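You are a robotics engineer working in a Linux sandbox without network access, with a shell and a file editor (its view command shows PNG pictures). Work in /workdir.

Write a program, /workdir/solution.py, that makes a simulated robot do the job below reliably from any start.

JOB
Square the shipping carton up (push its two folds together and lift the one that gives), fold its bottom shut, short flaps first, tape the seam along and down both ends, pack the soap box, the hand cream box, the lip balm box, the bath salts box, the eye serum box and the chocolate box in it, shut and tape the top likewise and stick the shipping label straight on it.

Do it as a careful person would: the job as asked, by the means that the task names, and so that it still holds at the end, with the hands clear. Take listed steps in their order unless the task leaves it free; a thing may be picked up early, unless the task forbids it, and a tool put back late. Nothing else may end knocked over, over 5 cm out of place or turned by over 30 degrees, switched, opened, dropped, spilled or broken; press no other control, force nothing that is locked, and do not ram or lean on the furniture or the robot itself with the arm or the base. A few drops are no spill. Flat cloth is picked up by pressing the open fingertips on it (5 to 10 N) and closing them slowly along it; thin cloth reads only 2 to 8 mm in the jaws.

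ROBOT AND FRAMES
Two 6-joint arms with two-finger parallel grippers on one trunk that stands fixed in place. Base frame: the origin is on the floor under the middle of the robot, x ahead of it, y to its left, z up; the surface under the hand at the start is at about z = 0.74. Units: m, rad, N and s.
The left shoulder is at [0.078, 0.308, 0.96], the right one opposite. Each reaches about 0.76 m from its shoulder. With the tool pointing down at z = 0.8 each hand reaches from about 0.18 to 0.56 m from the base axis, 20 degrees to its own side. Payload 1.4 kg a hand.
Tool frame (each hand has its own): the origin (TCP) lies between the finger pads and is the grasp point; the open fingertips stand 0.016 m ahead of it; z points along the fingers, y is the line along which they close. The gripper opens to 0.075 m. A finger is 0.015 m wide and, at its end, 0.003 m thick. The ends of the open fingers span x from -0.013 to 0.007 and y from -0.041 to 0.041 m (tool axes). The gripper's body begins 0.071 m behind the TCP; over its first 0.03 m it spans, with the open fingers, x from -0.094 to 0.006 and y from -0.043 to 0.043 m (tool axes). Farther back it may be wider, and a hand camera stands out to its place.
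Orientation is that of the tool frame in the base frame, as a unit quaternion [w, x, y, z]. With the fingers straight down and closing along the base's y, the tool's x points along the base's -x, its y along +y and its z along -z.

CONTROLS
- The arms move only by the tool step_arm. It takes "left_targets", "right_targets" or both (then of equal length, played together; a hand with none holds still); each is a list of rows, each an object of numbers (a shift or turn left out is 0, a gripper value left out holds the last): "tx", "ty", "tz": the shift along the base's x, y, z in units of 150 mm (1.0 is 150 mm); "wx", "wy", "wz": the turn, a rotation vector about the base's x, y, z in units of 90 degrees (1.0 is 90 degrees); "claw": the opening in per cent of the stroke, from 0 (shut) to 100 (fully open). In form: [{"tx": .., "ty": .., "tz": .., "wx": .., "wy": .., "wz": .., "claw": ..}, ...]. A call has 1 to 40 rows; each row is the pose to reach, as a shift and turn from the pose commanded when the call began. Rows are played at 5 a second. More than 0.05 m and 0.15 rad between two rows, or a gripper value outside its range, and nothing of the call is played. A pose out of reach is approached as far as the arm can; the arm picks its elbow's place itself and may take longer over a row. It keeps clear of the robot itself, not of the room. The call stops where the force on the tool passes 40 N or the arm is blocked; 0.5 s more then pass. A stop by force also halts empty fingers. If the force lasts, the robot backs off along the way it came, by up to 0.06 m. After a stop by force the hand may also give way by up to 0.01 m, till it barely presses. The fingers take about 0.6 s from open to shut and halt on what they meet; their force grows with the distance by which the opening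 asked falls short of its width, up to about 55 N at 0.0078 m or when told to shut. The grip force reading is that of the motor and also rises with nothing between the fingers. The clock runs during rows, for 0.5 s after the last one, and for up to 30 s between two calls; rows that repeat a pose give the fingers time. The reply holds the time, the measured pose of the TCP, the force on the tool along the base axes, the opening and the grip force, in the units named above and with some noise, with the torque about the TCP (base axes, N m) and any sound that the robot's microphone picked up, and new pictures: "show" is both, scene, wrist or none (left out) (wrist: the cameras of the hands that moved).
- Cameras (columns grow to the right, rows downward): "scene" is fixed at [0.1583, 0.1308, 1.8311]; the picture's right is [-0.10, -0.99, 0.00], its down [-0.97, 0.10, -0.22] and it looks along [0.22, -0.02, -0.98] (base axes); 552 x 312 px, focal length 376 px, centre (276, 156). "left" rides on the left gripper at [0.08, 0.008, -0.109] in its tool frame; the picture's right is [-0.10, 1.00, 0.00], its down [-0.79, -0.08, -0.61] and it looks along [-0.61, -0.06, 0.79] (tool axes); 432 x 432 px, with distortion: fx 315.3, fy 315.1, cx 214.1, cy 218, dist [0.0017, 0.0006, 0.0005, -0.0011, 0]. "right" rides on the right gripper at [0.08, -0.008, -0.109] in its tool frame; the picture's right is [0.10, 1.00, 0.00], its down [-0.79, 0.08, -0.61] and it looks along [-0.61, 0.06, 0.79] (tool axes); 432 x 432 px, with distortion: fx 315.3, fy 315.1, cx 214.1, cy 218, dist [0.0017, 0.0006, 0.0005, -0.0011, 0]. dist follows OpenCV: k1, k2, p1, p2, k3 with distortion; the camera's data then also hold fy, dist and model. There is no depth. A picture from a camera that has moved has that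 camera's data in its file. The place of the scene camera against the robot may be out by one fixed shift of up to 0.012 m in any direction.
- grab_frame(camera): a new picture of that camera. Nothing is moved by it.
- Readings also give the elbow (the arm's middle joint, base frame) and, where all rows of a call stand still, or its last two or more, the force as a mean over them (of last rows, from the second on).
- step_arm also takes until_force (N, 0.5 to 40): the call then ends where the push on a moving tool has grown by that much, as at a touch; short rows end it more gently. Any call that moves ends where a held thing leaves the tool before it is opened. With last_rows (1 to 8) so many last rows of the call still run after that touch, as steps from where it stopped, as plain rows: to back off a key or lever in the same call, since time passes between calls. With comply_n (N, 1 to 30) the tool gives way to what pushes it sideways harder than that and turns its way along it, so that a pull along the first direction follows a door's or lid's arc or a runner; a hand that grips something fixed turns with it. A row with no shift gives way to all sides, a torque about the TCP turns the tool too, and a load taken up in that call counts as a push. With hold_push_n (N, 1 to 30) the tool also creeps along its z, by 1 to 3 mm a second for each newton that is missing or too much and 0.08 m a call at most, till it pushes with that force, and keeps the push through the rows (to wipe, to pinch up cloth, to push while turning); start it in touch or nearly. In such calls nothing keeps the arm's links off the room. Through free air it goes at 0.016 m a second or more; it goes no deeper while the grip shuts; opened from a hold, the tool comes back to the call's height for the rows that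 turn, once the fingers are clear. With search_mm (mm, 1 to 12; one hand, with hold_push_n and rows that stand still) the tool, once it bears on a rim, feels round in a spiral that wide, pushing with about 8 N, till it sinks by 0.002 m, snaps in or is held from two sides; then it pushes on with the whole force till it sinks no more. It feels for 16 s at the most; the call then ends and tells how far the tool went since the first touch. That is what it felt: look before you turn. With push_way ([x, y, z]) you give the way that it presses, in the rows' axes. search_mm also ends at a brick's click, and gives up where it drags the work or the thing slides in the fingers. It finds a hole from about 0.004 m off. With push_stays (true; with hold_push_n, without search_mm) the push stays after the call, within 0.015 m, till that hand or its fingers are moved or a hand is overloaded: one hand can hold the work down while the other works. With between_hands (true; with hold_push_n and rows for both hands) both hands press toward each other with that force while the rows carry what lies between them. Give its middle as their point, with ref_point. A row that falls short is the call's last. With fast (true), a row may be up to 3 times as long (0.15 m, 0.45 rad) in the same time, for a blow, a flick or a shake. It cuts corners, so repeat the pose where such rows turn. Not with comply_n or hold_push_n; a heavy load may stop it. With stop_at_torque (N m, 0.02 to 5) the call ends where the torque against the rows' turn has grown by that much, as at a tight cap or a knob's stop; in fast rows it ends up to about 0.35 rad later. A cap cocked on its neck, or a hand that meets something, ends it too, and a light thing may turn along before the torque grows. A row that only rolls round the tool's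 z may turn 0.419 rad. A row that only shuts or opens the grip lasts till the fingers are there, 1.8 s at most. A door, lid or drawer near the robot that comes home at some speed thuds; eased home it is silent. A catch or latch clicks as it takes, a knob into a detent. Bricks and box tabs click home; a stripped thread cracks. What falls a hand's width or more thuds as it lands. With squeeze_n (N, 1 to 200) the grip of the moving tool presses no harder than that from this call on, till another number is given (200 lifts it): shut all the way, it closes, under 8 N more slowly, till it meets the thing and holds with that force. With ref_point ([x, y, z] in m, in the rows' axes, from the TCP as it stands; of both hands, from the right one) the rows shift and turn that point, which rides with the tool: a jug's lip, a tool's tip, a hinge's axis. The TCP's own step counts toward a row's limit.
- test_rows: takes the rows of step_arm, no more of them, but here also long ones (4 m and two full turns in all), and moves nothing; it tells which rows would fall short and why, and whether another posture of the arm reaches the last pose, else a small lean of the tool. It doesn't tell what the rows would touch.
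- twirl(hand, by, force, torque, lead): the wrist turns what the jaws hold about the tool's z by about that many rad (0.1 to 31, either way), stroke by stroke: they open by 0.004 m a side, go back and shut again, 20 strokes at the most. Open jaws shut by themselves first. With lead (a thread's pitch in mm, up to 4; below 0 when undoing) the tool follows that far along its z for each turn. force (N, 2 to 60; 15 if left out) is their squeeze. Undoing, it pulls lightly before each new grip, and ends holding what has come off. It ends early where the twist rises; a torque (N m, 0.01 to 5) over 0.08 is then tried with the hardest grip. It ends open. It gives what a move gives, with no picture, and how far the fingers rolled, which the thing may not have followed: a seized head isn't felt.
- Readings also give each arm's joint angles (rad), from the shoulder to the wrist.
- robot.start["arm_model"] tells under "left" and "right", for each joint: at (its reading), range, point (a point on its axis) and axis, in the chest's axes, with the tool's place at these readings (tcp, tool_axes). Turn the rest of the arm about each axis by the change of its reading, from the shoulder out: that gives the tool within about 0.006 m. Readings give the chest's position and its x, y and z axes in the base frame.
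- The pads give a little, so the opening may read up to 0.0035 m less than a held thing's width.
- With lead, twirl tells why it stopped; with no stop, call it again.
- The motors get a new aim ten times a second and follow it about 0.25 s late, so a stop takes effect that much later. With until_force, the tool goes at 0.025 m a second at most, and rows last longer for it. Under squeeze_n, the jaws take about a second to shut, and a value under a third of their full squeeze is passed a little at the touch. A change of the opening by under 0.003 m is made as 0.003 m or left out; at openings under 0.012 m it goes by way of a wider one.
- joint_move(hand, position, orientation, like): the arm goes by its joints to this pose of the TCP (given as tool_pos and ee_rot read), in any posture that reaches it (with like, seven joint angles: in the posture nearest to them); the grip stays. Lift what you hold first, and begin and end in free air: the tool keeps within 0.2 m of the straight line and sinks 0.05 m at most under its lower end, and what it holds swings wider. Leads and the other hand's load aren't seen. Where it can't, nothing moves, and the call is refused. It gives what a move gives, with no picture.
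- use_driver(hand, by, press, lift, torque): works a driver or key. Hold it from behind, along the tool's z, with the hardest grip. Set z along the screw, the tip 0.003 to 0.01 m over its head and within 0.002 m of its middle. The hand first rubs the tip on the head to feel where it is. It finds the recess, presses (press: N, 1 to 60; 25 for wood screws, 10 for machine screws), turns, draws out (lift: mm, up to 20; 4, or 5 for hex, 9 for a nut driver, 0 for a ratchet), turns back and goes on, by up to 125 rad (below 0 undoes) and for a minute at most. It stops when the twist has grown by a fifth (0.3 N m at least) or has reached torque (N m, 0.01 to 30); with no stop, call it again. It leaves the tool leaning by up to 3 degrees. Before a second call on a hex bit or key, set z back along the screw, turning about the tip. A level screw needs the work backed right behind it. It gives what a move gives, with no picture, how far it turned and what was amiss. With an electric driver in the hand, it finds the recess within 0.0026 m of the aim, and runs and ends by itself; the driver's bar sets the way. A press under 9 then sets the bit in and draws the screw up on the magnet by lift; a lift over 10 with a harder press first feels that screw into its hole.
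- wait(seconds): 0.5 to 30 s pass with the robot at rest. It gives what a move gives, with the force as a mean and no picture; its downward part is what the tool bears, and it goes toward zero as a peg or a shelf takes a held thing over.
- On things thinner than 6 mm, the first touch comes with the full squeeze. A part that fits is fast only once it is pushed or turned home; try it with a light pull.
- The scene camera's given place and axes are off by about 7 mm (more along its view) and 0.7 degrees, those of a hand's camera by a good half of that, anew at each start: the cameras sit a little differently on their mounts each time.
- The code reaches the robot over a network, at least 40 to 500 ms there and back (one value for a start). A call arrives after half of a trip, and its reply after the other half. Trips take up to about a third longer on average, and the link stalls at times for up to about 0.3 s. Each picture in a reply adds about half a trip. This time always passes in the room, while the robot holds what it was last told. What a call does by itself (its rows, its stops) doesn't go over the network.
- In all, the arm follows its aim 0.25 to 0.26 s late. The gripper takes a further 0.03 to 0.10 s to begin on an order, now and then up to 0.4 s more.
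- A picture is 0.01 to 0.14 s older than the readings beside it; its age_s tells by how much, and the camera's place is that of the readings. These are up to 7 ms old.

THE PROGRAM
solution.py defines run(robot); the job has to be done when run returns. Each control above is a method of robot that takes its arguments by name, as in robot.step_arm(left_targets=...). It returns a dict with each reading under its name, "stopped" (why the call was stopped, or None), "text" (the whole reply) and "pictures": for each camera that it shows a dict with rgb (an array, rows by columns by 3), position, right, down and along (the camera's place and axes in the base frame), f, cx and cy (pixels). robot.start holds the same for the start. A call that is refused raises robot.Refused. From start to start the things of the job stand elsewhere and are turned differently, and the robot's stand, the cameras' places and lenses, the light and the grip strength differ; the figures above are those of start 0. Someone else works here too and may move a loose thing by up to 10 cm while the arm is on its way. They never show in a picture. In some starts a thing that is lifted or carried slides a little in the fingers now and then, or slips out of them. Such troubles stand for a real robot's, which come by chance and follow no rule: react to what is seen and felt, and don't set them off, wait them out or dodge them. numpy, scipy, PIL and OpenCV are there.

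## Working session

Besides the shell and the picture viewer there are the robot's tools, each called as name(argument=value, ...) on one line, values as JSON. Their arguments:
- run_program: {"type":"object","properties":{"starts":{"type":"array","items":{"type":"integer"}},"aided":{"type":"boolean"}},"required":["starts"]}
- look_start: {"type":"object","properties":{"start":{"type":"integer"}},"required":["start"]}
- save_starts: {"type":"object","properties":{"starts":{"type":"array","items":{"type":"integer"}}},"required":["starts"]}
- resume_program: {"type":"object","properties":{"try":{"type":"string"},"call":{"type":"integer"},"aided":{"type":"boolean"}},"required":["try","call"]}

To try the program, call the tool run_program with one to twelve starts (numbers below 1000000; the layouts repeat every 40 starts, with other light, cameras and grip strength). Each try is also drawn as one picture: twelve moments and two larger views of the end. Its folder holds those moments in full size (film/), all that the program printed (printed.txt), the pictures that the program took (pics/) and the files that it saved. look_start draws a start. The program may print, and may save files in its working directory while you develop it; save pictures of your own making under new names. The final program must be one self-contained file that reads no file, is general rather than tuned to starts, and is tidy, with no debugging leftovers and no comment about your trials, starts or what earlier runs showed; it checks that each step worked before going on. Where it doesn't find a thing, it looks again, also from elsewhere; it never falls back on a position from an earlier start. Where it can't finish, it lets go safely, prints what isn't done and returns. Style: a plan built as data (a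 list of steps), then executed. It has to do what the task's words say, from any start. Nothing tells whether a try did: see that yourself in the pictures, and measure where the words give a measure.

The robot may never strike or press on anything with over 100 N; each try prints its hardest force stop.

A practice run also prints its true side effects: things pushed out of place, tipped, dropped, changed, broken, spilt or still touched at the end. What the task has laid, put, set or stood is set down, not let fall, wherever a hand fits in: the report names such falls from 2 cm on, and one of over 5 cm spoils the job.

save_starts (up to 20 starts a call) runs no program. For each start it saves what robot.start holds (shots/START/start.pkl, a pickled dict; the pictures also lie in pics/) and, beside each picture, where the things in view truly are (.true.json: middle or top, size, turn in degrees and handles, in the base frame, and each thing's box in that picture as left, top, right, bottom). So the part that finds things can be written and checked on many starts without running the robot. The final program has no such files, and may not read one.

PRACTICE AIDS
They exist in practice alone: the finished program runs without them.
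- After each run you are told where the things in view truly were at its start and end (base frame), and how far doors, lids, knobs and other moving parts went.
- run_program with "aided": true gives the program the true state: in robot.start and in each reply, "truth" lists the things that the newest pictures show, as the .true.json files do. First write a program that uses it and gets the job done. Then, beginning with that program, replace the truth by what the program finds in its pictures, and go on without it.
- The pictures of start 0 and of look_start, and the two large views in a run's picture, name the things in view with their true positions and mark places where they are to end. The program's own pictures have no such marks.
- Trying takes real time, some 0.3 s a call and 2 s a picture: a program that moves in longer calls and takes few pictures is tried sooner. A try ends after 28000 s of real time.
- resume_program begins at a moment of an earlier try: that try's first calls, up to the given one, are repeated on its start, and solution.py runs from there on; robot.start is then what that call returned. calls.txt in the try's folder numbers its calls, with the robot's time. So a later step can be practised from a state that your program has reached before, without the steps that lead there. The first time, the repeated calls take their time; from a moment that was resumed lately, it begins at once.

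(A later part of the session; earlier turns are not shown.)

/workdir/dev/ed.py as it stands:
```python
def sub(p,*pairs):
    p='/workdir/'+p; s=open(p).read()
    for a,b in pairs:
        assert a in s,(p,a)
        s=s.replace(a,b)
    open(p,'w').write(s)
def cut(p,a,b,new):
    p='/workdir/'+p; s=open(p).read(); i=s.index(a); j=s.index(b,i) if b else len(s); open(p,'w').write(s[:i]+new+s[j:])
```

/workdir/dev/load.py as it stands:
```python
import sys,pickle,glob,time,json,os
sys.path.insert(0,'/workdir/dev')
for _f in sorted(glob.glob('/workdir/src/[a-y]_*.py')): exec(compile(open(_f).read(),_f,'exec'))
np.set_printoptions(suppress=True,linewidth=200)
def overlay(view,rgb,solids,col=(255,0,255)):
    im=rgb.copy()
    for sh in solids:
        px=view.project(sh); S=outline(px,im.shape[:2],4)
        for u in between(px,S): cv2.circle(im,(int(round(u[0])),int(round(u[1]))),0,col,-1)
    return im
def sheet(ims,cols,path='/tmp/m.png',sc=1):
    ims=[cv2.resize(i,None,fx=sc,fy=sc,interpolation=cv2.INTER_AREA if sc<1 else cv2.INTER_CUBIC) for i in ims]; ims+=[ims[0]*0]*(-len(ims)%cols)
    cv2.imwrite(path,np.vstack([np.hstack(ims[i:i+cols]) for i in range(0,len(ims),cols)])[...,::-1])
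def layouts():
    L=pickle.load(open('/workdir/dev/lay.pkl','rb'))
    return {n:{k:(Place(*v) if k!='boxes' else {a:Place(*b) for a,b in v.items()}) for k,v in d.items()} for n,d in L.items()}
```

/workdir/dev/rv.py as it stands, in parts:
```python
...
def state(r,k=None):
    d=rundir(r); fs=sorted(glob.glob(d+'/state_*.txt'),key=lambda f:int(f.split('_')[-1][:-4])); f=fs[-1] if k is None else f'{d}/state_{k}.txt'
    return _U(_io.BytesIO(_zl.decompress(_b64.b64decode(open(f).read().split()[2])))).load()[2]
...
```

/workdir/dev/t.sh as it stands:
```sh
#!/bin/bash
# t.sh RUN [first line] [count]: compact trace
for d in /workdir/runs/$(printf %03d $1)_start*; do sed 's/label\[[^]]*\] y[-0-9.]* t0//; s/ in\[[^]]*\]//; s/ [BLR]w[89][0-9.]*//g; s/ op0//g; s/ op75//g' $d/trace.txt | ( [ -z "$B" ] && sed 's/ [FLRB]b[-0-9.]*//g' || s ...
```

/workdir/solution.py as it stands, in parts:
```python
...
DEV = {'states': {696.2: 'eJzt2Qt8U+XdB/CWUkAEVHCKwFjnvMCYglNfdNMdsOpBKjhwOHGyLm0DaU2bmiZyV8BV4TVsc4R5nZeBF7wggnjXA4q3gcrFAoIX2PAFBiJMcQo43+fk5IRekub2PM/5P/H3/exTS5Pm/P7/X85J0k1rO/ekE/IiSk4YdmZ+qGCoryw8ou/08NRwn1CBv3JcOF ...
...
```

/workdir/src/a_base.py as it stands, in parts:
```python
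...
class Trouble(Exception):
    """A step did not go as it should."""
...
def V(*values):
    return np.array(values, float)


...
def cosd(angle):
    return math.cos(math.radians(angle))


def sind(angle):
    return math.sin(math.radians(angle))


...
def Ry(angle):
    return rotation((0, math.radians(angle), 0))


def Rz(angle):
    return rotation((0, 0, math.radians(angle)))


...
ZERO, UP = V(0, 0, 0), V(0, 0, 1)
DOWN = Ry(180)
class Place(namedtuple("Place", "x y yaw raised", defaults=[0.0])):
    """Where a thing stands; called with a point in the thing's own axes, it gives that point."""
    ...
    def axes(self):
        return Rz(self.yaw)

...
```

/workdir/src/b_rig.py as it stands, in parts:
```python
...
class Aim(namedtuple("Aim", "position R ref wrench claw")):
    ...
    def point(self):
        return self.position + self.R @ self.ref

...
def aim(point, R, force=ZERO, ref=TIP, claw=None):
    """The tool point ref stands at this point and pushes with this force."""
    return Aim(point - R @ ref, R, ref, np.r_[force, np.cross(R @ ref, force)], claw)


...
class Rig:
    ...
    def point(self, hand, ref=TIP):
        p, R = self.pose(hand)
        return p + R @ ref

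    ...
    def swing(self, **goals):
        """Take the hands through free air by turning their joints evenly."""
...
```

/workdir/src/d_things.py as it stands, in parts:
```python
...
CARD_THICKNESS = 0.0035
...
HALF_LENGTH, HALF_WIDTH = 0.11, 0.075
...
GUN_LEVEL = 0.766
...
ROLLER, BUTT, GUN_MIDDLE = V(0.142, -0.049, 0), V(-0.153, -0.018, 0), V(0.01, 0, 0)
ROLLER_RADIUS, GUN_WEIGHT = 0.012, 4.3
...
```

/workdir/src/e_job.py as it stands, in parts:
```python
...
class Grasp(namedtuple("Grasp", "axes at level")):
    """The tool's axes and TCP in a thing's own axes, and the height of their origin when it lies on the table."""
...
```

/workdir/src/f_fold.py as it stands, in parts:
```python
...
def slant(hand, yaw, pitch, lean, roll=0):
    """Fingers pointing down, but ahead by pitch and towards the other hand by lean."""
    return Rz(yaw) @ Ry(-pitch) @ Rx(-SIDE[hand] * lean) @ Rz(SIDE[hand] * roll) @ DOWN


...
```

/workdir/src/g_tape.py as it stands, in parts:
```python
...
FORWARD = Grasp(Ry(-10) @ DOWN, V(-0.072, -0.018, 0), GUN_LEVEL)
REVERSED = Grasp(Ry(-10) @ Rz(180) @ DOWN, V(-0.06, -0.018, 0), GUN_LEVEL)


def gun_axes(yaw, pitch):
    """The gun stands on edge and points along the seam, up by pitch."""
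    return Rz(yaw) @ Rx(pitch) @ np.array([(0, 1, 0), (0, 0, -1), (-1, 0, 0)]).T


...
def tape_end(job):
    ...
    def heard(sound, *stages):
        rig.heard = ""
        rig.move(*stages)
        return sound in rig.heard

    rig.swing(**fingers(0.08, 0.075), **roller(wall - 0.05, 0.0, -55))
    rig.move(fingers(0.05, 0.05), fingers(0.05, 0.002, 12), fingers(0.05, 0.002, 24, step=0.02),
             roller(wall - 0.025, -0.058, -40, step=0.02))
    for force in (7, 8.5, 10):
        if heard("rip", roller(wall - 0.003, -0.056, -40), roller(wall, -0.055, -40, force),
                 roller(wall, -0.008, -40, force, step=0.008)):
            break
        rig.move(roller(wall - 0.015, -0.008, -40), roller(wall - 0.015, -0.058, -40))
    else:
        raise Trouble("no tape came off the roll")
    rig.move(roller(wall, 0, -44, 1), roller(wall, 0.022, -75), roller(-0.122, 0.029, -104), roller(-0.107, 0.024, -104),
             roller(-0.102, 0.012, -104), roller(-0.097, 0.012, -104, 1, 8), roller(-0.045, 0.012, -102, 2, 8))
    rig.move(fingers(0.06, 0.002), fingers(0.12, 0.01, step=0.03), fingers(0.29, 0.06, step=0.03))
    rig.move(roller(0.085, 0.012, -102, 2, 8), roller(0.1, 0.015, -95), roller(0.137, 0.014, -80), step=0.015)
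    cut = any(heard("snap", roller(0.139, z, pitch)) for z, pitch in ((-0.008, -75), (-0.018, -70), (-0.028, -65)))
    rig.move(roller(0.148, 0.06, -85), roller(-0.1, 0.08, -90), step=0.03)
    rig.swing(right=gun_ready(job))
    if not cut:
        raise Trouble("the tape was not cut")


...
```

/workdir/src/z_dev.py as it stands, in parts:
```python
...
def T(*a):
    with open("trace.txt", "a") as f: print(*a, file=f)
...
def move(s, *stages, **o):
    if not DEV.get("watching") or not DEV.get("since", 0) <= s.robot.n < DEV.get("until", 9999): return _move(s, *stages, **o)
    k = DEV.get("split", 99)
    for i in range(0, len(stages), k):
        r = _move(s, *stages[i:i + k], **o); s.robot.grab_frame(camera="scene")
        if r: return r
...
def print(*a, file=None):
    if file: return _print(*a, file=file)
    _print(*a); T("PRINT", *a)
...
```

View /tmp/m.png

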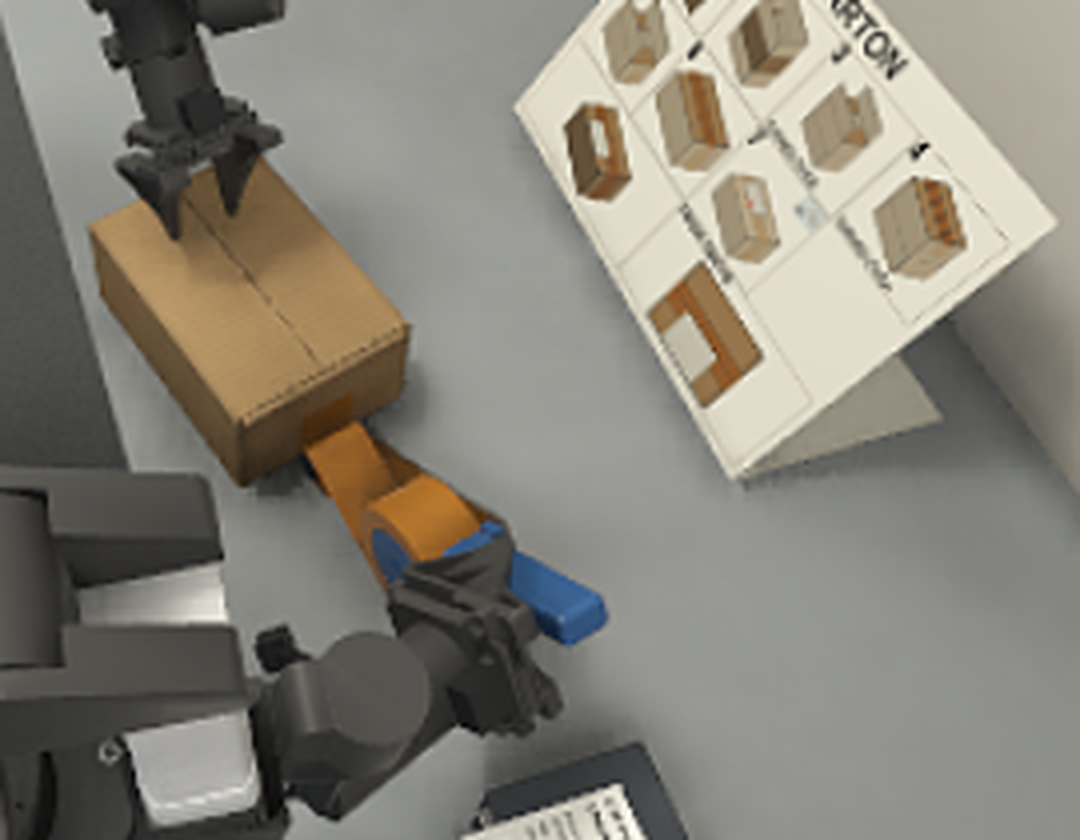

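```bash
cd /workdir; python3 - <<'E'
exec(open('dev/rv.py').read())
for k in (26,27):
    j=state(86,k); print(j.carton, j.spot)
for k in (24,25):
    try: j=state(85,k); print(j.carton)
    except Exception as e: print(e)
E
dev/t.sh 85 | cut -c1-200 | tail -22; cat dev/build.py; cat src/f_fold.py
```

```text
Carton(place=Place(x=np.float64(0.41210119488902985), y=np.float64(0.060888705662876456), yaw=np.float64(13.943159341186245), raised=0.0), skew=np.float64(-0.3439837863867369), flaps=(np.float64(87.24222015791423), np.float64(87.70351089281408), np.float64(53.83866243654368), np.float64(60.839278091188774)), lying=False) Place(x=0.412, y=0.065, yaw=15, raised=0.0)
Carton(place=Place(x=np.float64(0.41210119488902985), y=np.float64(0.060888705662876456), yaw=np.float64(13.943159341186245), raised=0.0), skew=np.float64(-0.3439837863867369), flaps=(np.float64(87.24222015791423), np.float64(87.70351089281408), np.float64(53.83866243654368), np.float64(60.839278091188774)), lying=False) Place(x=0.412, y=0.065, yaw=15, raised=0.0)
[Errno 2] No such file or directory: '/workdir/runs/085_start13/state_24.txt'
Carton(place=Place(x=np.float64(0.41210119488902985), y=np.float64(0.060888705662876456), yaw=np.float64(13.943159341186245), raised=0.0), skew=np.float64(-0.3439837863867369), flaps=(np.float64(87.24222015791423), np.float64(87.70351089281408), np.float64(53.83866243654368), np.float64(60.839278091188774)), lying=False)
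[286] scene t=663 C[0.333, 0.04, 0.79] y101 t90 Bt10.5 Ft60.3 Lt87.7 Rt87.8
[287] t=665 | l [0.508 0.076 0.893] e[-2 -2  1] r0 F[-4  0 -0] | r [0.35  0.048 0.896] e[ 1 -2 -3] r0 F[ 1  1 -0] 
[288] scene t=665 C[0.333, 0.04, 0.79] y101 t90 Bt10.3 Ft51.8 Lt87.1 Rt87.1
[289] t=669 | l [0.49  0.065 0.918] e[-2  1 -0] r1 F[ 4 -1 -0] | r [0.326 0.045 0.822] e[-5 -2  2] r2 F[-2 -2  3] GIVE11 
[290] scene t=669 C[0.336, 0.041, 0.79] y102 t90 Bt10.3 Ft51.7 Lt87 Rt87.1
[291] t=671 | l [0.44  0.06  0.889] e[-3  4 -9] r2 F[4 3 3] | r [0.337 0.043 0.822] e[ 7 -4  2] r2 F[-5 -3 -0] 
[292] scene t=671 C[0.342, 0.04, 0.79] y105 t90 Bt47.7 Ft51.6 Lt87 Rt87.1
[293] t=674 | l [0.422 0.057 0.848] e[-13   2 -12] r3 F[ 4 -2  9] | r [0.336 0.046 0.822] e[ 5 -2  2] r1 F[-2 -0 -1] 
[294] scene t=674 C[0.342, 0.041, 0.79] y106 t90 Bt83.3 Ft49.4 Lt89.3 Rt89.3
[295] t=675 | l [0.426 0.059 0.839] e[-6  5 -8] r2 F[0 0 9] | r [0.334 0.047 0.822] e[ 3 -0  2] r1 F[-0  1 -1] 
[296] scene t=675 C[0.342, 0.041, 0.79] y106 t90 Bt90.3 Ft52.1 Lt90 Rt90
[298] t=683 | l [0.448 0.058 0.905] e[-3  0  0] r1 F[-2  1 -2] | r [0.312 0.044 0.852] e[ 1 -0  2] r0 F[ 1  0 -1] GIVE11 
[299] scene t=683 C[0.342, 0.041, 0.79] y106 t90 Bt52.2 Ft51.9 Lt87.2 Rt87.1
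[300] t=685 | l [0.461 0.178 0.954] e[-1 -2 -2] r1 F[ 0 -0 -1] | r [0.3   0.041 0.917] e[-1 -1 -3] r0 F[ 0  0 -0] 
[301] scene t=685 C[0.342, 0.041, 0.79] y106 t90 Bt52.2 Ft51.9 Lt87.2 Rt87.1
[302] t=691 | l [0.269 0.174 1.038] e[ 0 -2  2] r0 F[ 0 -0  1] | r [ 0.26  -0.064  1.025] e[-0 -0 -2] r1 F[ 0 -1 -1] 
[303] left t=691 C[0.342, 0.041, 0.79] y106 t90 Bt52.2 Ft51.9 Lt87.2 Rt87.1
[304] right t=691 C[0.342, 0.041, 0.79] y106 t90 Bt52.2 Ft51.9 Lt87.2 Rt87.1
[305] t=696 | l [0.366 0.215 1.008] e[-2 -1  2] r1 F[ 2 -1  1] | r [ 0.34  -0.084  1.007] e[-0 -1  0] r1 F[-1 -1 -1] 
[306] left t=696 C[0.342, 0.041, 0.79] y106 t90 Bt52.2 Ft51.9 Lt87.2 Rt87.1
[307] right t=696 C[0.342, 0.041, 0.79] y106 t90 Bt52.2 Ft51.9 Lt87.2 Rt87.1
PRINT ok 307 696
"""build.py [final] [stop=N] [watch=a,b] [split=k] [show=box,gun] [tries=n] [from=RUN_START:STEP ...] [extra=file]"""
import sys,glob,py_compile
src=''.join(open(f).read() for f in sorted(glob.glob('/workdir/src/[a-y]_*.py')))
if 'final' not in sys.argv:
    D={'states':{}}; extra=''
    for a in sys.argv[1:]:
        k,v=a.split('=')
        if k=='from':
            run,step=v.split(':'); r,_,st=run.partition('_'); d=glob.glob(f'/workdir/runs/{int(r):03d}_start{st or "*"}')[0]; n,t,b=open(f'{d}/state_{step}.txt').read().split(); D['states'][float(t)]=b; print('resume',d.split('/')[-1],'call',n)
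        elif k=='watch': D[k]=[int(x) for x in v.split(',')]
        elif k=='show': D[k]=v.split(',')
        elif k=='extra': extra+=open(v).read()
        elif k=='tries': extra+=f'\nTRIES = {v}\n'
        else: D[k]=int(v)
    src+=f'\nDEV = {D!r}\n'+open('/workdir/src/z_dev.py').read()+extra
open('/workdir/solution.py','w').write(src); py_compile.compile('/workdir/solution.py',doraise=True); print(len(src.split('\n')),'lines')
# ---------------------------------------------------------------- making up the carton

FOLD = 0.185


def slant(hand, yaw, pitch, lean, roll=0):
    """Fingers pointing down, but ahead by pitch and towards the other hand by lean."""
    return Rz(yaw) @ Ry(-pitch) @ Rx(-SIDE[hand] * lean) @ Rz(SIDE[hand] * roll) @ DOWN


def both(pose, **extra):
    """A stage in which each hand has the aim pose(hand, side)."""
    return {hand: pose(hand, SIDE[hand]) for hand in HANDS} | extra


def shut(stage):
    return {hand: stage[hand]._replace(claw=0) for hand in HANDS if hand in stage}


def make_room(job, grip):
    """Nudge aside what lies so near a fold that a slanted finger would land on it."""
    flat, stages = job.flat, [{}, {"step": 0.008}, {"step": 0.006}, {}, {"step": 0.03}]
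    things = {"left": [job.boxes[box.name].carry(box_solid(box)) for box in BOXES],
              "right": [job.gun.carry(GUN_ROLL), job.gun.carry(GUN_HANDLE)]}
    for hand, room in (("left", 0.054), ("right", 0.04)):
        side, R = SIDE[hand], slant(hand, flat.yaw, 18, -12)
        lane = [flat(grip + x, side * (FOLD + y)) for x in (-0.018, 0, 0.015, 0.03) for y in np.arange(0, room, 0.004)]
        if min(gap(lane, thing) for thing in things[hand]) < 0:
            for stage, (y, z) in zip(stages, ((-0.008, 0.78), (-0.008, 0.757), (room, 0.755), (0.01, 0.757), (0.01, 0.83))):
                stage[hand] = aim(flat(grip, side * (FOLD + y), z), R)
    if stages[0]:
        job.rig.swing(**{hand: target.shifted(0.07 * UP) for hand, target in shut(stages[0]).items()})
        job.rig.move(*stages, step=0.02)


def folding_spot(job):
    return job.spot._replace(y=max(job.spot.y, job.gun.y + 0.215))


def square_up(job):
    """Push the folds together, lift the one that gives, open the sleeve past square and lay it on its long wall."""
    if job.carton:
        look_for_flat(job)
    rig, flat, goal = job.rig, job.flat, Place(0.425, folding_spot(job).y, 0)
    grip = np.clip(0.31 - min(flat(0, FOLD)[0], flat(0, -FOLD)[0]), -0.015, 0.025)
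    job.carton = Carton(goal, 0, (0, 0, 0, 0), True)
    make_room(job, grip)
    start = {"left": slant("left", flat.yaw, 15, 35), "right": slant("right", flat.yaw, 20, 6)}

    def beside(z, **extra):
        return both(lambda hand, side: aim(flat(grip, side * (FOLD + 0.013), z), start[hand]), **extra)

    rig.swing(**shut(beside(0.85)))
    rig.move(beside(0.76, step=0.025), beside(0.73, step=0.005))
    floor = {hand: rig.point(hand)[2] for hand in HANDS}
    if max(floor.values()) > TABLE + 0.01:
        raise Trouble("a finger did not get down to the table")

    def push(force, lift, down, out=0, **extra):
        left = flat(grip, FOLD + 0.002 + out, floor["left"] + lift)
        right = flat(grip, -FOLD - 0.002 - out, floor["right"] + 0.001)
        way = unit(right - left)
        return {"left": aim(left, start["left"], force * way - down * UP),
                "right": aim(right, start["right"], -force * way - UP), **extra}

    def opened(front, end, force, step=0.015, out=0, up=0):
        """The front wall and the right end wall rise by these angles from the corner that stays on the table."""
        share = ramp(max(front + end, 2 * end), 35, 150)
        corner = Place(*flat(grip, -0.035)[:2], flat.yaw).towards(Place(*goal(grip, -0.112)[:2], 0), share)
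        left = corner(0, 0.2215 * cosd(front) + out, floor["left"] + 0.2215 * sind(front) + up)
        right = corner(0, -0.151 * cosd(end) - out, floor["right"] + 0.149 * sind(end) + up / 3)
        way = force * unit(right - left)
        return {"left": aim(left, slant("left", corner.yaw, 15 - 5 * share, 35 + 10 * share), way),
                "right": aim(right, slant("right", corner.yaw, 20 - 10 * share, 6 + 39 * share), -way), "step": step}

    rig.move(push(0, 0.003, 0, 0.011), push(3, 0.002, 0), push(3, 0, 5, hold=2))
    rig.move(push(21, 0, 3, hold=2), push(21, 0.022, 0, step=0.006, hold=2), opened(11, 4, 21, 0.008),
             opened(11, 12, 15, 0.008), opened(10, 25, 11, 0.008), opened(15, 42, 7))
    rig.move(opened(27, 58, 5), opened(38, 78, 5), opened(42, 93, 6), opened(42, 93, 8))
    rig.wait(10)
    rig.move(opened(42, 93, 5), opened(30, 90, 3), opened(18, 87, 1), opened(7, 86, 0, out=0.006),
             opened(7, 86, 0, out=0.03), opened(7, 86, 0, 0.03, out=0.05, up=0.22))


def is_square(job):
    look_at_carton(job)
    return abs(job.carton.skew) < 20


def flap_pinch(job, place, hand, side, roll, lean, rise=90, bend=None):
    """A pinch on the far or the near long flap, with the carton's open end risen so far from the level."""
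    half, skew = (HINGE_BOTTOM_UP + FLAP - TABLE) / 2, job.carton.skew
    body = place.axes @ Ry(rise - 90)
    flap = Ry(-side * job.carton.flaps[side < 0:][2] if bend is None else bend)
    middle = place(z=TABLE + half * sind(rise) + (HALF_WIDTH + CARD_THICKNESS) * cosd(rise))
    hinge = side * (HALF_WIDTH + 0.002) * Rz(skew)[:, 0] + (job.hinge - TABLE - half) * UP
    return aim(middle + body @ (hinge + flap @ V(0, 0, 0.056)), body @ flap @ slant(hand, 0, 0, lean, roll), ref=ZERO)


def backed(target, by, claw=None):
    return target.shifted(-by * target.R[:, 2])._replace(claw=claw)


def carry_by_flap(job, ways, path):
    """Take the pinch that suits the arms best, and follow path(way) with it."""
    rig = job.rig
    way = max(ways, key=lambda way: min(rig.arms[way[0]].margin(backed(target, 0.02)) for target in path(way)))
    hand, (first, *further) = way[0], path(way)
    rig.swing(**{other: rig.home(other) for other in HANDS} | {hand: backed(first, 0.065, STROKE)})
    rig.go(hand, first, step=0.02)
    rig.move({hand: further[0]._replace(claw=0), "hold": 4})
    if rig.opening(hand) < 0.0008:
        raise Trouble("the flap is not between the fingers")
    rig.go(hand, *further[1:], step=0.015)
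    rig.grip(hand, 0.04)
    rig.go(hand, backed(further[-1], 0.07), step=0.02)


def stand_up(job):
    """Pinch the upper bottom flap of the lying sleeve, and tip the sleeve up by it."""
    place, goal = job.carton.place, folding_spot(job)

    def path(way):
        bent = flap_pinch(job, place, *way, 0, 30)
        return [bent.shifted(-0.016 * UP), bent] + [
            flap_pinch(job, place.towards(goal, ramp(rise, 25, 90)), *way, rise, 5).shifted(lift * UP)
            for rise, lift in ((25, 0.02), (40, 0.035), (60, 0.035), (75, 0.03), (90, 0.025), (90, 0.01), (90, 0.001))]

    if job.carton.lying:
        carry_by_flap(job, itertools.product(HANDS, [1], [-90], (25, 35)), path)
        job.carton = job.carton._replace(place=goal, lying=False)
    else:
        haul(job, goal)


def is_at(job, goal):
    return job.carton.place.distance(goal) < 0.015 and abs(job.carton.place.yaw - goal.yaw) < 5


def haul(job, goal):
    """Slide the standing carton to the goal by one of its upright long flaps."""
    def path(way):
        return [flap_pinch(job, place.towards(goal, share), *way).shifted(lift * UP)
                for share, lift in ((0, 0), (0, 0), (0.1, 0.003), (0.5, 0.003), (0.9, 0.003), (1, 0))]

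    place = job.carton.place
    if not is_at(job, goal):
        carry_by_flap(job, itertools.product(HANDS, (1, -1), (-90, 90), (5, 25)), path)
        job.carton = job.carton._replace(place=goal)


def ready_to_fold(job):
    look_at_carton(job)
    return not job.carton.lying and is_at(job, folding_spot(job))


def fold_short_flaps(job):
    """Fold both short flaps in well past level and hold them there, so that they stay about level."""
    rig, place = job.rig, job.carton.place

    def pressed(angle, force, out=0, up=0, **extra):
        def pose(hand, side):
            rise, face = V(0, -side * sind(angle), cosd(angle)), V(0, side * cosd(angle), sind(angle))
            point = place(*(V(0, side * HALF_LENGTH, job.hinge + up) + 0.052 * rise + (0.008 + out) * face))
            R = slant(hand, place.yaw, 25 - 0.08 * max(angle, 0), np.interp(angle, (0, 90, 135), (45, 35, 27)))
            return aim(point, R, -force * place.axes @ (face if angle > 0 else V(0, side, 0)))
        return both(pose, **extra)

    if min(job.carton.flaps[:2]) < -15:
        outside = both(lambda hand, side: pressed(-80, 0, 0.015)[hand].shifted(0.03 * side * place.axes[:, 1]))
        rig.swing(**shut(both(lambda hand, side: outside[hand].shifted(0.09 * UP))))
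        rig.move(outside | {"step": 0.02}, pressed(-80, 0, 0.015), pressed(-70, 8, hold=2), pressed(-50, 8), pressed(-25, 6))
    else:
        rig.swing(**shut(pressed(0, 0, 0.07, 0.03)))
        rig.move(pressed(0, 0, 0.02, step=0.03), pressed(0, 0))
    rig.move(*(pressed(angle, 6) for angle in (0, 30, 60, 90, 115, 135)))
    rig.wait(12)
    depth = job.hinge - max(rig.point(hand)[2] for hand in HANDS)
    rig.move(*(pressed(angle, 0) for angle in (110, 80, 50, 20)), pressed(0, 0, 0.05, 0.05), step=0.02)
    look_at_carton(job, (85, 85) + job.carton.flaps[2:])
    if depth < 0.03:
        raise Trouble("a short flap did not go far enough down")


def fold_long_flaps(job):
    """Crease the near flap and then the far one; each time the other hand keeps the carton from sliding.

    On its way down a long flap catches on the short flaps' edges, and slides over them under a steady push.
    """
    rig, place, hinge = job.rig, job.carton.place, job.hinge

    def flap(hand, angle, force, out, up, aside):
        side = SIDE[hand]
        rise, face = V(-side * sind(angle), 0, cosd(angle)), V(side * cosd(angle), 0, sind(angle))
        point = V(side * HALF_WIDTH, side * aside, hinge + up) + (0.005 + out) * face
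        if hand == "left":
            return aim(place(*point + 0.052 * rise), slant(hand, place.yaw, 14 + 60 * aside, 52, -25), -force * place.axes @ face)
        lever, pitch, lean = (np.interp(angle, (0, 55, 90), values) for values in ((0.057, 0.053, 0.048), (45, 42, 33), (35, 32, 22)))
        return aim(place(*point + lever * rise), slant(hand, place.yaw, pitch, lean, 10), -force * place.axes @ face)

    def flaps(far, near, far_force=0, near_force=0, out=0, up=0, aside=0, **extra):
        return {"left": flap("left", far, far_force, out, up, aside), "right": flap("right", near, near_force, out, up, aside), **extra}

    def wall(across=0, out=0, up=0):
        return aim(place(-HALF_WIDTH - 0.008 - out, 0, hinge + up - 0.02), slant("right", place.yaw, 38, 32, 55),
                   place.axes @ V(across, 0, 0))

    def hooked(angle, force=0, out=0, **extra):
        """The flat of the left fingers lies across the far flap's edge, so that it cannot slip over it."""
        share, rise, face = ramp(angle, 40, 62), Ry(-angle) @ UP, Ry(-max(angle, 48)) @ V(1, 0, 0)
        point = place(*(V(HALF_WIDTH, -0.01, hinge) + mix(FLAP, 0.057, share) * rise + (0.005 + out) * face))
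        R = slant("left", place.yaw, np.interp(angle, (30, 90), (35, 12)), 45, -90)
        return {"left": aim(point, R, -force * place.axes @ face, mix(V(-0.005, -0.01, -0.024), TIP, share)),
                "right": wall(force * face[0]), **extra}

    def tip(hand):
        return place.axes.T @ (rig.point(hand) - place(z=hinge))

    def is_shut(hand):
        return SIDE[hand] * tip(hand)[0] > -0.003 and tip(hand)[2] < 0.014

    rig.swing(**shut(flaps(0, 0, out=0.025, up=0.05, aside=0.17)))
    rig.move(flaps(0, 0, out=0.03, up=0.012, aside=0.12, step=0.03), flaps(0, 0, out=0.03, up=0.012, step=0.025),
             flaps(0, 0, out=0.005), flaps(3, 3, 5, 5), flaps(15, 18, 7, 7), flaps(20, 30, 7.5, 7.5))
    near_shut = False
    for force in np.arange(8.5, 13, 0.4):
        rig.move(flaps(20, 42, 7.5, force, hold=4))
        if tip("left")[0] - tip("right")[0] < 0.101:
            rig.move(flaps(20, 55, 5.5, 10, hold=2), flaps(18, 70, 3.5, 10), flaps(15, 88, 0.5, 11))
            rig.wait(5)
            near_shut = is_shut("right")
            rig.move(flaps(12, 88), flaps(10, 60), step=0.015)
            break
    rig.move(flaps(0, 35, out=0.02))
    for more in (0, 2, 4):
        rig.move(hooked(0, 0, 0.02, right=wall(0, 0.02, 0.05)), {"right": wall(0, 0.015)}, hooked(0), step=0.015)
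        rig.move(hooked(10, 7), hooked(28, 8), hooked(42, 8), hooked(52, 11 + more, hold=3), hooked(62, 11 + more, hold=2),
                 hooked(75, 10), hooked(88, 12), may_stop=True)
        rig.wait(5)
        far_shut = is_shut("left")
        rig.move(hooked(88), hooked(65, right=wall(0, 0.015)), hooked(45, 0, 0.015, right=wall(0, 0.02, 0.03)))
        if far_shut or rig.adrift:
            break
    rig.move({"left": hooked(45, 0, 0.03)["left"].shifted(V(0, 0.12, 0.04)), "right": wall(0, 0.03, 0.1)}, step=0.03)
    look_at_carton(job, (85, 85, 50, 50))
    if not (near_shut and far_shut):
        raise Trouble("a long flap did not go down")
```

```bash
cd /workdir; cat > /tmp/x.py <<'E'
def true_roller():
    for t in SPY.truth or []:
        if "gun" in t["name"]:
            c, h = V(*t["centre"]), V(*t["handles"][0]); d = h - c
            yaw = t["yaw"]; a = V(cosd(yaw), sind(yaw), 0)
            p = math.degrees(math.atan2(-d[2], -(d @ a))) + math.degrees(math.atan2(0.018, 0.094))
            x, y = cosd(p) * a + sind(p) * UP, sind(p) * a - cosd(p) * UP
            return c + 0.142 * x - 0.049 * y, p
    return ZERO, 0
def _x(job):
    rig, place, top = job.rig, Place(0.416, 0.062, 16), job.hinge + CARD_THICKNESS
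    wall = -HALF_LENGTH - CARD_THICKNESS - ROLLER_RADIUS
    def roller(y, z, pitch, along=0, down=0, x=0, **extra):
        force = place.axes @ V(0, along, -down)
        return {"right": REVERSED.aim(place(x, y, top + z), gun_axes(place.yaw, pitch), ROLLER, force), **extra}
    def fingers(y, z, force=0, **extra):
        R = slant("left", place.yaw, 0, 35, -90)
        return {"left": aim(place(0, y, top + z), R, place.axes @ V(0, -force / 6, -force), claw=0.048), **extra}
    def rep(tag):
        p, pitch = true_roller(); T("   ", tag, "true local", (place.axes.T @ (p - place(z=top)) * 1000).round(0), round(pitch), "believed", (place.axes.T @ (rig.point("right", rig.aims["right"].ref) - place(z=top)) * 1000).round(0))
    rig.swing(**fingers(0.08, 0.075), **roller(wall - 0.05, 0.0, -55))
    rig.move(fingers(0.05, 0.05), fingers(0.05, 0.002, 12), fingers(0.05, 0.002, 24, step=0.02), roller(wall - 0.025, -0.058, -40, step=0.02))
    for x in (-0.007, -0.004, -0.001, 0.002, 0.006):
        rig.heard = ""
        rig.move(roller(wall - 0.003, -0.056, -40, x=x)); rep("free")
        rig.move(roller(wall, -0.055, -40, 7, x=x)); rep("pressed")
        rig.move(roller(wall, -0.035, -40, 7, x=x, step=0.008)); rep("mid")
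        rig.move(roller(wall, -0.008, -40, 7, x=x, step=0.008)); rep("end")
        if "rip" in rig.heard: break
        rig.move(roller(wall - 0.015, -0.008, -40), roller(wall - 0.015, -0.058, -40))
DEV["before"] = _x
E
python3 dev/build.py from=86:27 stop=27 extra=/tmp/x.py
```

```text
resume 086_start13 call 317
1767 lines
```

resume_program(try="086_start13", call=317, aided=true)

```text
start 13: the program ran to its end; ended at 733 s after 11 calls; force stops 0; side effects: order box back top is still touched; order box front top is still touched; order gun is still touched; picture: runs/087_start13/film.png
truly, at the start (base frame, m): shipping carton middle [0.485, 0.11, 0.742], turned -90.0 degrees; soap box middle [0.39, 0.31, 0.754], turned -86.0 degrees; shipping carton inside top [0.443, 0.11, 0.818], turned -90.0 degrees; hand cream box middle [0.39, 0.405, 0.755], turned -95.0 degrees; lip balm box middle [0.512, 0.31, 0.752], turned -93.0 degrees; bath salts box middle [0.512, 0.405, 0.756], turned -84.0 degrees; eye serum box middle [0.634, 0.31, 0.756], turned -88.0 degrees; chocolate box middle [0.634, 0.405, 0.751], turned -94.0 degrees; shipping label middle [0.47, -0.41, 0.815], turned -90.0 degrees; shipping carton back bottom flap middle [0.399, -0.04, 0.751], turned to 0.0 degrees (shut 90.0, open 0.0); shipping carton front bottom flap middle [0.399, 0.11, 0.742], turned to 0.0 degrees (shut 90.0, open 0.0); shipping carton left bottom flap middle [0.403, 0.145, 0.748], turned to 0.0 degrees (shut 90.0, open 0.0); shipping carton back wall middle [0.485, -0.04, 0.751], turned to 178.0 degrees (shut 90.0, open 0.0); shipping carton left wall middle [0.485, 0.145, 0.748], turned to 2.0 degrees (shut 90.0, open 0.0); shipping carton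 back top flap middle [0.571, -0.04, 0.751], turned to 0.0 degrees (shut 90.0, open 0.0); shipping carton front top flap middle [0.571, 0.11, 0.742], turned to 0.0 degrees (shut 90.0, open 0.0)
truly, at the end (base frame, m): shipping carton middle [0.342, 0.041, 0.79], turned 106.0 degrees; hand cream box middle [0.466, 0.025, 0.762], turned -159.0 degrees; lip balm box middle [0.456, 0.08, 0.788], turned -160.0 degrees; bath salts box middle [0.402, 0.012, 0.763], turned -163.0 degrees; chocolate box middle [0.399, 0.06, 0.79], turned -76.0 degrees; shipping label middle [0.47, -0.41, 0.815], turned -90.0 degrees; shipping carton right top flap middle [0.396, 0.133, 0.834], turned to 90.0 degrees (shut 90.0, open 0.0); shipping carton front top flap middle [0.379, 0.052, 0.838], turned to 90.3 degrees (shut 90.0, open 0.0); shipping carton back top flap middle [0.453, 0.073, 0.838], turned to 90.3 degrees (shut 90.0, open 0.0); shipping carton right wall middle [0.385, 0.17, 0.79], turned to 90.0 degrees (shut 90.0, open 0.0); blue tape gun middle [0.479, -0.196, 0.887], turned 106.0 degrees; shipping carton back wall middle [0.49, 0.083, 0.79], turned to 90.0 degrees (shut 90.0, open 0.0); shipping carton left top flap middle [0.436, -0.009, 0.834], turned to 90.0 degrees (shut 90.0, open 0.0); shipping carton left bottom flap middle [0.436, -0.009, 0.745], turned to 89.7 degrees (shut 90.0, open 0.0); shipping carton left wall middle [0.447, -0.045, 0.79], turned to 90.0 degrees (shut 90.0, open 0.0); label feeder middle [0.496, -0.41, 0.777], turned -90.0 degrees
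truly, parts that move: shipping carton back bottom flap turns from 90 (shut) to 0 (open) degrees: 0 at the start, 0 to 0 on the way, 0 at the end; shipping carton front bottom flap turns from 90 (shut) to 0 (open) degrees: 0 at the start, 0 to 0 on the way, 0 at the end; shipping carton left bottom flap turns from 90 (shut) to 0 (open) degrees: 0 at the start, 0 to 89.7 on the way, 89.7 at the end; shipping carton back wall turns from 90 (shut) to 0 (open) degrees: 178 at the start, 90 to 178 on the way, 90 at the end; shipping carton left wall turns from 90 (shut) to 0 (open) degrees: 2 at the start, 2 to 90 on the way, 90 at the end; shipping carton back top flap turns from 90 (shut) to 0 (open) degrees: 0 at the start, 0 to 90.3 on the way, 90.3 at the end; shipping carton front top flap turns from 90 (shut) to 0 (open) degrees: 0 at the start, 0 to 90.3 on the way, 90.3 at the end; shipping carton right top flap turns from 90 (shut) to 0 (open) degrees: 87.1 at the start, 87.1 to 90 on the way, 90 at the end
ok 328 733
```

```bash
cd /workdir; grep -v "^\[.*t=" runs/087_start13/trace.txt | cut -c1-200
```

```text
    free true local [ -11. -132.  -57.] -41 believed [  -9. -130.  -59.]
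    pressed true local [ -15. -125.  -54.] -40 believed [ -16. -118.  -54.]
    mid true local [ -13. -126.  -36.] -40 believed [ -14. -119.  -35.]
    end true local [ -13. -125.  -11.] -40 believed [ -14. -118.  -11.]
    free true local [  -6. -132.  -58.] -41 believed [  -4. -129.  -59.]
[326] NOTE ['heard: rip']
    pressed true local [ -10. -126.  -53.] -40 believed [ -11. -118.  -52.]
[327] NOTE ['heard: snap, rip']
    mid true local [ -10. -126.  -36.] -40 believed [ -11. -118.  -35.]
[328] NOTE ['heard: rip']
    end true local [ -11. -125.  -10.] -40 believed [ -12. -119.   -8.]
PRINT ok 328 733
```

```bash
cd /workdir
python3 - <<'E'
exec(open('dev/ed.py').read())
sub('src/g_tape.py',
('''    wall = -HALF_LENGTH - CARD_THICKNESS - ROLLER_RADIUS

    def roller(y, z, pitch, along=0, down=0, **extra):
        force = place.axes @ V(0, along, -down)
        return {"right": REVERSED.aim(place(0, y, top + z), gun_axes(place.yaw, pitch), ROLLER, force), **extra}
''','''    wall, aside = -HALF_LENGTH - CARD_THICKNESS - ROLLER_RADIUS, 0

    def roller(y, z, pitch, along=0, down=0, **extra):
        point, force = place(aside, y + along * GRIP_GIVE, top + z), place.axes @ V(0, along, -down)
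        return {"right": REVERSED.aim(point, gun_axes(place.yaw, pitch), ROLLER, force), **extra}
'''),
('''    for force in (7, 8.5, 10):
        if heard("rip", roller(wall - 0.003, -0.056, -40), roller(wall, -0.055, -40, force),
                 roller(wall, -0.008, -40, force, step=0.008)):
            break
        rig.move(roller(wall - 0.015, -0.008, -40), roller(wall - 0.015, -0.058, -40))
    else:
        raise Trouble("no tape came off the roll")
    rig.move(roller(wall, 0, -44, 1), roller(wall, 0.022, -75), roller(-0.122, 0.029, -104), roller(-0.107, 0.024, -104),
             roller(-0.102, 0.012, -104), roller(-0.097, 0.012, -104, 1, 8), roller(-0.045, 0.012, -102, 2, 8))
''','''    # Tape takes only near the seam's middle line: if none comes, make up for the arm's lag, then try to either side.
    for force, further in ((7, 0), (7.5, 0.009), (7.5, -0.018), (9, 0.009), (10, 0)):
        if heard("rip", roller(wall - 0.003, -0.056, -40), roller(wall, -0.055, -40, force),
                 roller(wall, -0.036, -40, force, step=0.008)):
            break
        lag = (place(aside) - rig.point("right", rig.aims["right"].ref)) @ place.axes[:, 0]
        aside += lag if abs(lag) > 0.005 and not aside else further
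        rig.move(roller(wall - 0.015, -0.04, -40), roller(wall - 0.015, -0.058, -40))
    else:
        raise Trouble("no tape came off the roll")
    rig.move(roller(wall, -0.008, -40, force, step=0.008), roller(wall, 0, -44, 1))
    aside /= 2
    rig.move(roller(wall, 0.022, -75), roller(-0.122, 0.029, -104), roller(-0.107, 0.024, -104),
             roller(-0.102, 0.012, -104), roller(-0.097, 0.012, -104, 1, 8), roller(-0.045, 0.012, -102, 2, 8))
'''),
('''REVERSED = Grasp(Ry(-10) @ Rz(180) @ DOWN, V(-0.06, -0.018, 0), GUN_LEVEL)
''','''REVERSED = Grasp(Ry(-10) @ Rz(180) @ DOWN, V(-0.06, -0.018, 0), GUN_LEVEL)
GRIP_GIVE = 0.0008
'''))
E
python3 dev/build.py from=86:27 tries=1 show=gun,label
```

```text
resume 086_start13 call 317
1744 lines
```

resume_program(try="086_start13", call=317, aided=true)

```text
start 13: the program ran to its end; ended at 886 s after 52 calls; force stops 0; side effects: none; picture: runs/088_start13/film.png
truly, at the start (base frame, m): shipping carton middle [0.485, 0.11, 0.742], turned -90.0 degrees; soap box middle [0.39, 0.31, 0.754], turned -86.0 degrees; shipping carton inside top [0.443, 0.11, 0.818], turned -90.0 degrees; hand cream box middle [0.39, 0.405, 0.755], turned -95.0 degrees; lip balm box middle [0.512, 0.31, 0.752], turned -93.0 degrees; bath salts box middle [0.512, 0.405, 0.756], turned -84.0 degrees; eye serum box middle [0.634, 0.31, 0.756], turned -88.0 degrees; chocolate box middle [0.634, 0.405, 0.751], turned -94.0 degrees; shipping label middle [0.47, -0.41, 0.815], turned -90.0 degrees; shipping carton back bottom flap middle [0.399, -0.04, 0.751], turned to 0.0 degrees (shut 90.0, open 0.0); shipping carton front bottom flap middle [0.399, 0.11, 0.742], turned to 0.0 degrees (shut 90.0, open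 0.0); shipping carton left bottom flap middle [0.403, 0.145, 0.748], turned to 0.0 degrees (shut 90.0, open 0.0); shipping carton back wall middle [0.485, -0.04, 0.751], turned to 178.0 degrees (shut 90.0, open 0.0); shipping carton left wall middle [0.485, 0.145, 0.748], turned to 2.0 degrees (shut 90.0, open 0.0); shipping carton back top flap middle [0.571, -0.04, 0.751], turned to 0.0 degrees (shut 90.0, open 0.0); shipping carton front top flap middle [0.571, 0.11, 0.742], turned to 0.0 degrees (shut 90.0, open 0.0)
truly, at the end (base frame, m): shipping carton middle [0.5, 0.081, 0.79], turned -81.0 degrees; shipping label middle [0.47, -0.41, 0.815], turned -90.0 degrees; blue tape gun middle [0.504, -0.253, 0.769], turned 5.0 degrees; label feeder middle [0.496, -0.41, 0.777], turned -90.0 degrees; shipping carton right wall middle [0.443, -0.042, 0.79], turned to 90.0 degrees (shut 90.0, open 0.0); shipping carton left top flap middle [0.412, 0.141, 0.834], turned to 90.0 degrees (shut 90.0, open 0.0); shipping carton back top flap middle [0.386, 0.062, 0.838], turned to 90.1 degrees (shut 90.0, open 0.0); shipping carton back wall middle [0.349, 0.056, 0.79], turned to 90.0 degrees (shut 90.0, open 0.0); shipping carton left wall middle [0.406, 0.178, 0.79], turned to 90.0 degrees (shut 90.0, open 0.0); shipping carton front top flap middle [0.463, 0.074, 0.838], turned to 90.3 degrees (shut 90.0, open 0.0)
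truly, parts that move: shipping carton back bottom flap turns from 90 (shut) to 0 (open) degrees: 0 at the start, 0 to 90 on the way, 90 at the end; shipping carton front bottom flap turns from 90 (shut) to 0 (open) degrees: 0 at the start, 0 to 0 on the way, 0 at the end; shipping carton left bottom flap turns from 90 (shut) to 0 (open) degrees: 0 at the start, 0 to 89.7 on the way, 89.7 at the end; shipping carton back wall turns from 90 (shut) to 0 (open) degrees: 178 at the start, 90 to 178 on the way, 90 at the end; shipping carton left wall turns from 90 (shut) to 0 (open) degrees: 2 at the start, 2 to 90 on the way, 90 at the end; shipping carton back top flap turns from 90 (shut) to 0 (open) degrees: 0 at the start, 0 to 90.3 on the way, 90.1 at the end; shipping carton front top flap turns from 90 (shut) to 0 (open) degrees: 0 at the start, 0 to 90.3 on the way, 90.3 at the end; shipping carton right top flap turns from 90 (shut) to 0 (open) degrees: 87.1 at the start, 87.1 to 90.1 on the way, 90 at the end
ok 369 886
```

```bash
cd /workdir; dev/t.sh 88 | cut -c1-200
```

```text
==== 27 tape the top from one end
[318] t=718 | l [0.392 0.14  0.917] e[-1  1  1] r1 F[-0  1 -0] op48 | r [ 0.455 -0.109  0.844] e[0 0 3] r0 F[-0  2 -4] op22 
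[319] t=722 | l [0.392 0.112 0.837] e[-8  2 -6] r2 F[-1  2 23] op48 | r [ 0.448 -0.086  0.783] e[-0 -1 -0] r1 F[-2 -0 -3] op22 
[320] NOTE ['heard: rip']
[320] t=724 | r [ 0.437 -0.055  0.805] e[-4  0 -1] r1 F[ 4 -8 -8] op22 
[321] NOTE ['heard: rip']
[321] t=726 | r [ 0.439 -0.057  0.842] e[-3  4  1] r1 F[ 0 -1 -7] op22 
[322] NOTE ['heard: rip']
[322] t=731 | r [0.417 0.033 0.849] e[-5 14 -5] r3 F[-0 -0  4] op22 
[323] t=735 | l [0.339 0.339 0.903] e[-3 -3  1] r0 F[-1 -1 -1] op48 
[324] NOTE ['heard: rip, rip']
[324] t=738 | r [0.379 0.195 0.855] e[-0  1 -0] r0 F[ 1  2 -3] op22 
[325] NOTE ['heard: snap']
[325] t=740 | r [0.381 0.201 0.836] e[2 5 2] r1 F[ 1  0 -5] op22 
[326] t=742 | r [ 0.44  -0.034  0.926] e[3 2 4] r1 F[ 2  2 -2] op22 
[327] t=745 | r [ 0.464 -0.211  0.954] e[ 4 -2  4] r1 F[ 2  1 -2] op22 
==== 28 turn the carton round
[328] t=750 | l [0.372 0.231 0.885] e[2 2 2] r1 F[ 0  0 -1] | r [ 0.454 -0.106  0.885] e[ 0 -0  2] r1 F[-2 -2 -4] op22 
[329] t=756 | l [0.302 0.173 0.881] e[-3  0 -2] r1 F[1 0 0] GIVE3 | r [ 0.518 -0.042  0.876] e[-2  1 -7] r1 F[-2 -2 -5] op22 
[330] t=763 | l [0.327 0.147 0.882] e[-3 -0 -1] r0 F[ 0 -1 -3] | r [ 0.494 -0.02   0.879] e[-1 -1 -4] r1 F[ 1  0 -5] op22 GIVE4 
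[331] t=770 | l [0.371 0.209 0.88 ] e[-2 -2 -3] r0 F[-0 -1 -2] | r [ 0.447 -0.08   0.88 ] e[-4 -0 -3] r1 F[ 0  0 -6] op22 
[332] t=776 | r [ 0.462 -0.21   0.953] e[ 2 -1  3] r0 F[ 2 -1 -2] op22 
[333] t=783 | l [0.269 0.179 1.031] e[ 1 -1 -3] r1 F[-1  2 -1] 
[334] left t=783 C[0.567, -0.006, 0.79] y-147 t90  gun[0.467, -0.27, 1.091] y90.0 t91 feeder[0.496, -0.41, 0.777] y-90.0 t0 Bt90.2 Ft90.3 Lt90 Rt90
[335] t=787 | l [0.368 0.219 1.005] e[-1 -1  1] r1 F[ 0 -1 -1] 
[336] left t=787 C[0.567, -0.006, 0.79] y-147 t90  gun[0.467, -0.27, 1.09] y91.0 t91 feeder[0.496, -0.41, 0.777] y-90.0 t0 Bt90.2 Ft90.3 Lt90 Rt90
==== 29 set the carton right
[337] t=792 | l [0.666 0.149 0.887] e[-2 -1  4] r24 F[-6 -1  2] GIVE24 | r [ 0.373 -0.038  0.885] e[-2 -1  2] r7 F[-1 -2 -4] op22 GIVE6 
[338] t=800 | l [0.368 0.209 0.881] e[-4 -2 -2] r1 F[ 1 -1 -1] GIVE20 | r [ 0.452 -0.078  0.878] e[ 1  1 -5] r1 F[-1  0 -5] op22 GIVE8 
[339] t=805 | r [ 0.463 -0.211  0.954] e[3 2 4] r0 F[ 1  2 -4] op22 
[340] t=812 | l [0.269 0.18  1.033] e[ 0 -0 -2] r1 F[1 1 0] 
[341] left t=812 C[0.5, 0.081, 0.79] y-81 t90  gun[0.469, -0.271, 1.092] y75.0 t92 feeder[0.496, -0.41, 0.777] y-90.0 t0 Bt90.1 Ft90.3 Lt90 Rt90
[342] t=816 | l [0.369 0.218 1.006] e[-0 -2  1] r1 F[ 2 -0  0] 
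[343] left t=816 C[0.5, 0.081, 0.79] y-81 t90  gun[0.469, -0.271, 1.091] y75.0 t92 feeder[0.496, -0.41, 0.777] y-90.0 t0 Bt90.1 Ft90.3 Lt90 Rt90
==== 30 tape the top from the other end
[344] t=819 | l [0.409 0.145 0.917] e[-0  0  0] r1 F[2 0 0] op48 | r [ 0.457 -0.108  0.843] e[ 3 -2  2] r1 F[ 0  0 -6] op22 
[345] t=823 | l [0.397 0.125 0.837] e[-17   9  -6] r5 F[-4  3 24] op47 | r [ 0.449 -0.082  0.783] e[-1 -0 -0] r2 F[-2  1 -2] op22 
[346] NOTE ['heard: rip, snap, rip']
[346] t=826 | r [ 0.438 -0.05   0.801] e[-6  2 -4] r1 F[ 1 -6 -3] op22 
[347] NOTE ['heard: rip']
[347] t=827 | r [ 0.439 -0.054  0.841] e[-6  3 -0] r1 F[-0 -0 -5] op22 
[348] NOTE ['heard: rip, rip']
[348] t=832 | r [0.424 0.04  0.849] e[-7 17 -4] r3 F[-1 -2  1] op22 
[349] t=836 | l [0.373 0.35  0.902] e[-1 -1  0] r0 F[-1 -2 -0] op48 
[350] NOTE ['heard: rip, rip']
[350] t=840 | r [0.401 0.201 0.853] e[ 1 -0 -2] r1 F[ 2  5 -3] op22 
[351] NOTE ['heard: snap']
[351] t=841 | r [0.404 0.208 0.839] e[4 5 6] r1 F[ 1  1 -1] op22 
[352] t=844 | r [ 0.443 -0.033  0.921] e[ 2 -1 -0] r1 F[ 2  2 -2] op22 
[353] t=846 | r [ 0.462 -0.203  0.953] e[2 1 3] r1 F[ 1  1 -3] op22 
==== 31 lay the tape gun down
[354] t=851 | r [ 0.462 -0.203  0.953] e[2 1 3] r1 F[ 1 -0 -3] op22 | l [0.183 0.228 1.064] e[ 2 -3  0] r0 F[ 1 -1  2] 
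[355] t=856 | r [ 0.325 -0.2    1.025] e[-2 -2 -1] r1 F[-2 -2 -5] op22 
[356] t=860 | r [ 0.324 -0.199  0.767] e[-3 -0  1] r1 F[0 0 0] op22 
[357] t=861 | r [ 0.322 -0.2    0.766] e[-4 -2  0] r1 F[-1 -0  1] op60 
[358] t=863 | r [ 0.321 -0.178  0.891] e[-1 -2 -3] r1 F[ 2  1 -2] op60 
==== 32 put the tape gun back
[359] t=866 | r [ 0.273 -0.183  0.957] e[ 1  0 -2] r0 F[ 1  0 -0] 
[360] right t=866 C[0.5, 0.081, 0.79] y-81 t90  gun[0.353, -0.255, 0.769] y-79.0 t0 feeder[0.496, -0.41, 0.777] y-90.0 t0 Bt90.1 Ft90.3 Lt90 Rt90
[361] t=871 | r [ 0.315 -0.166  0.896] e[-0 -1  2] r1 F[-2 -1  1] op60 
```

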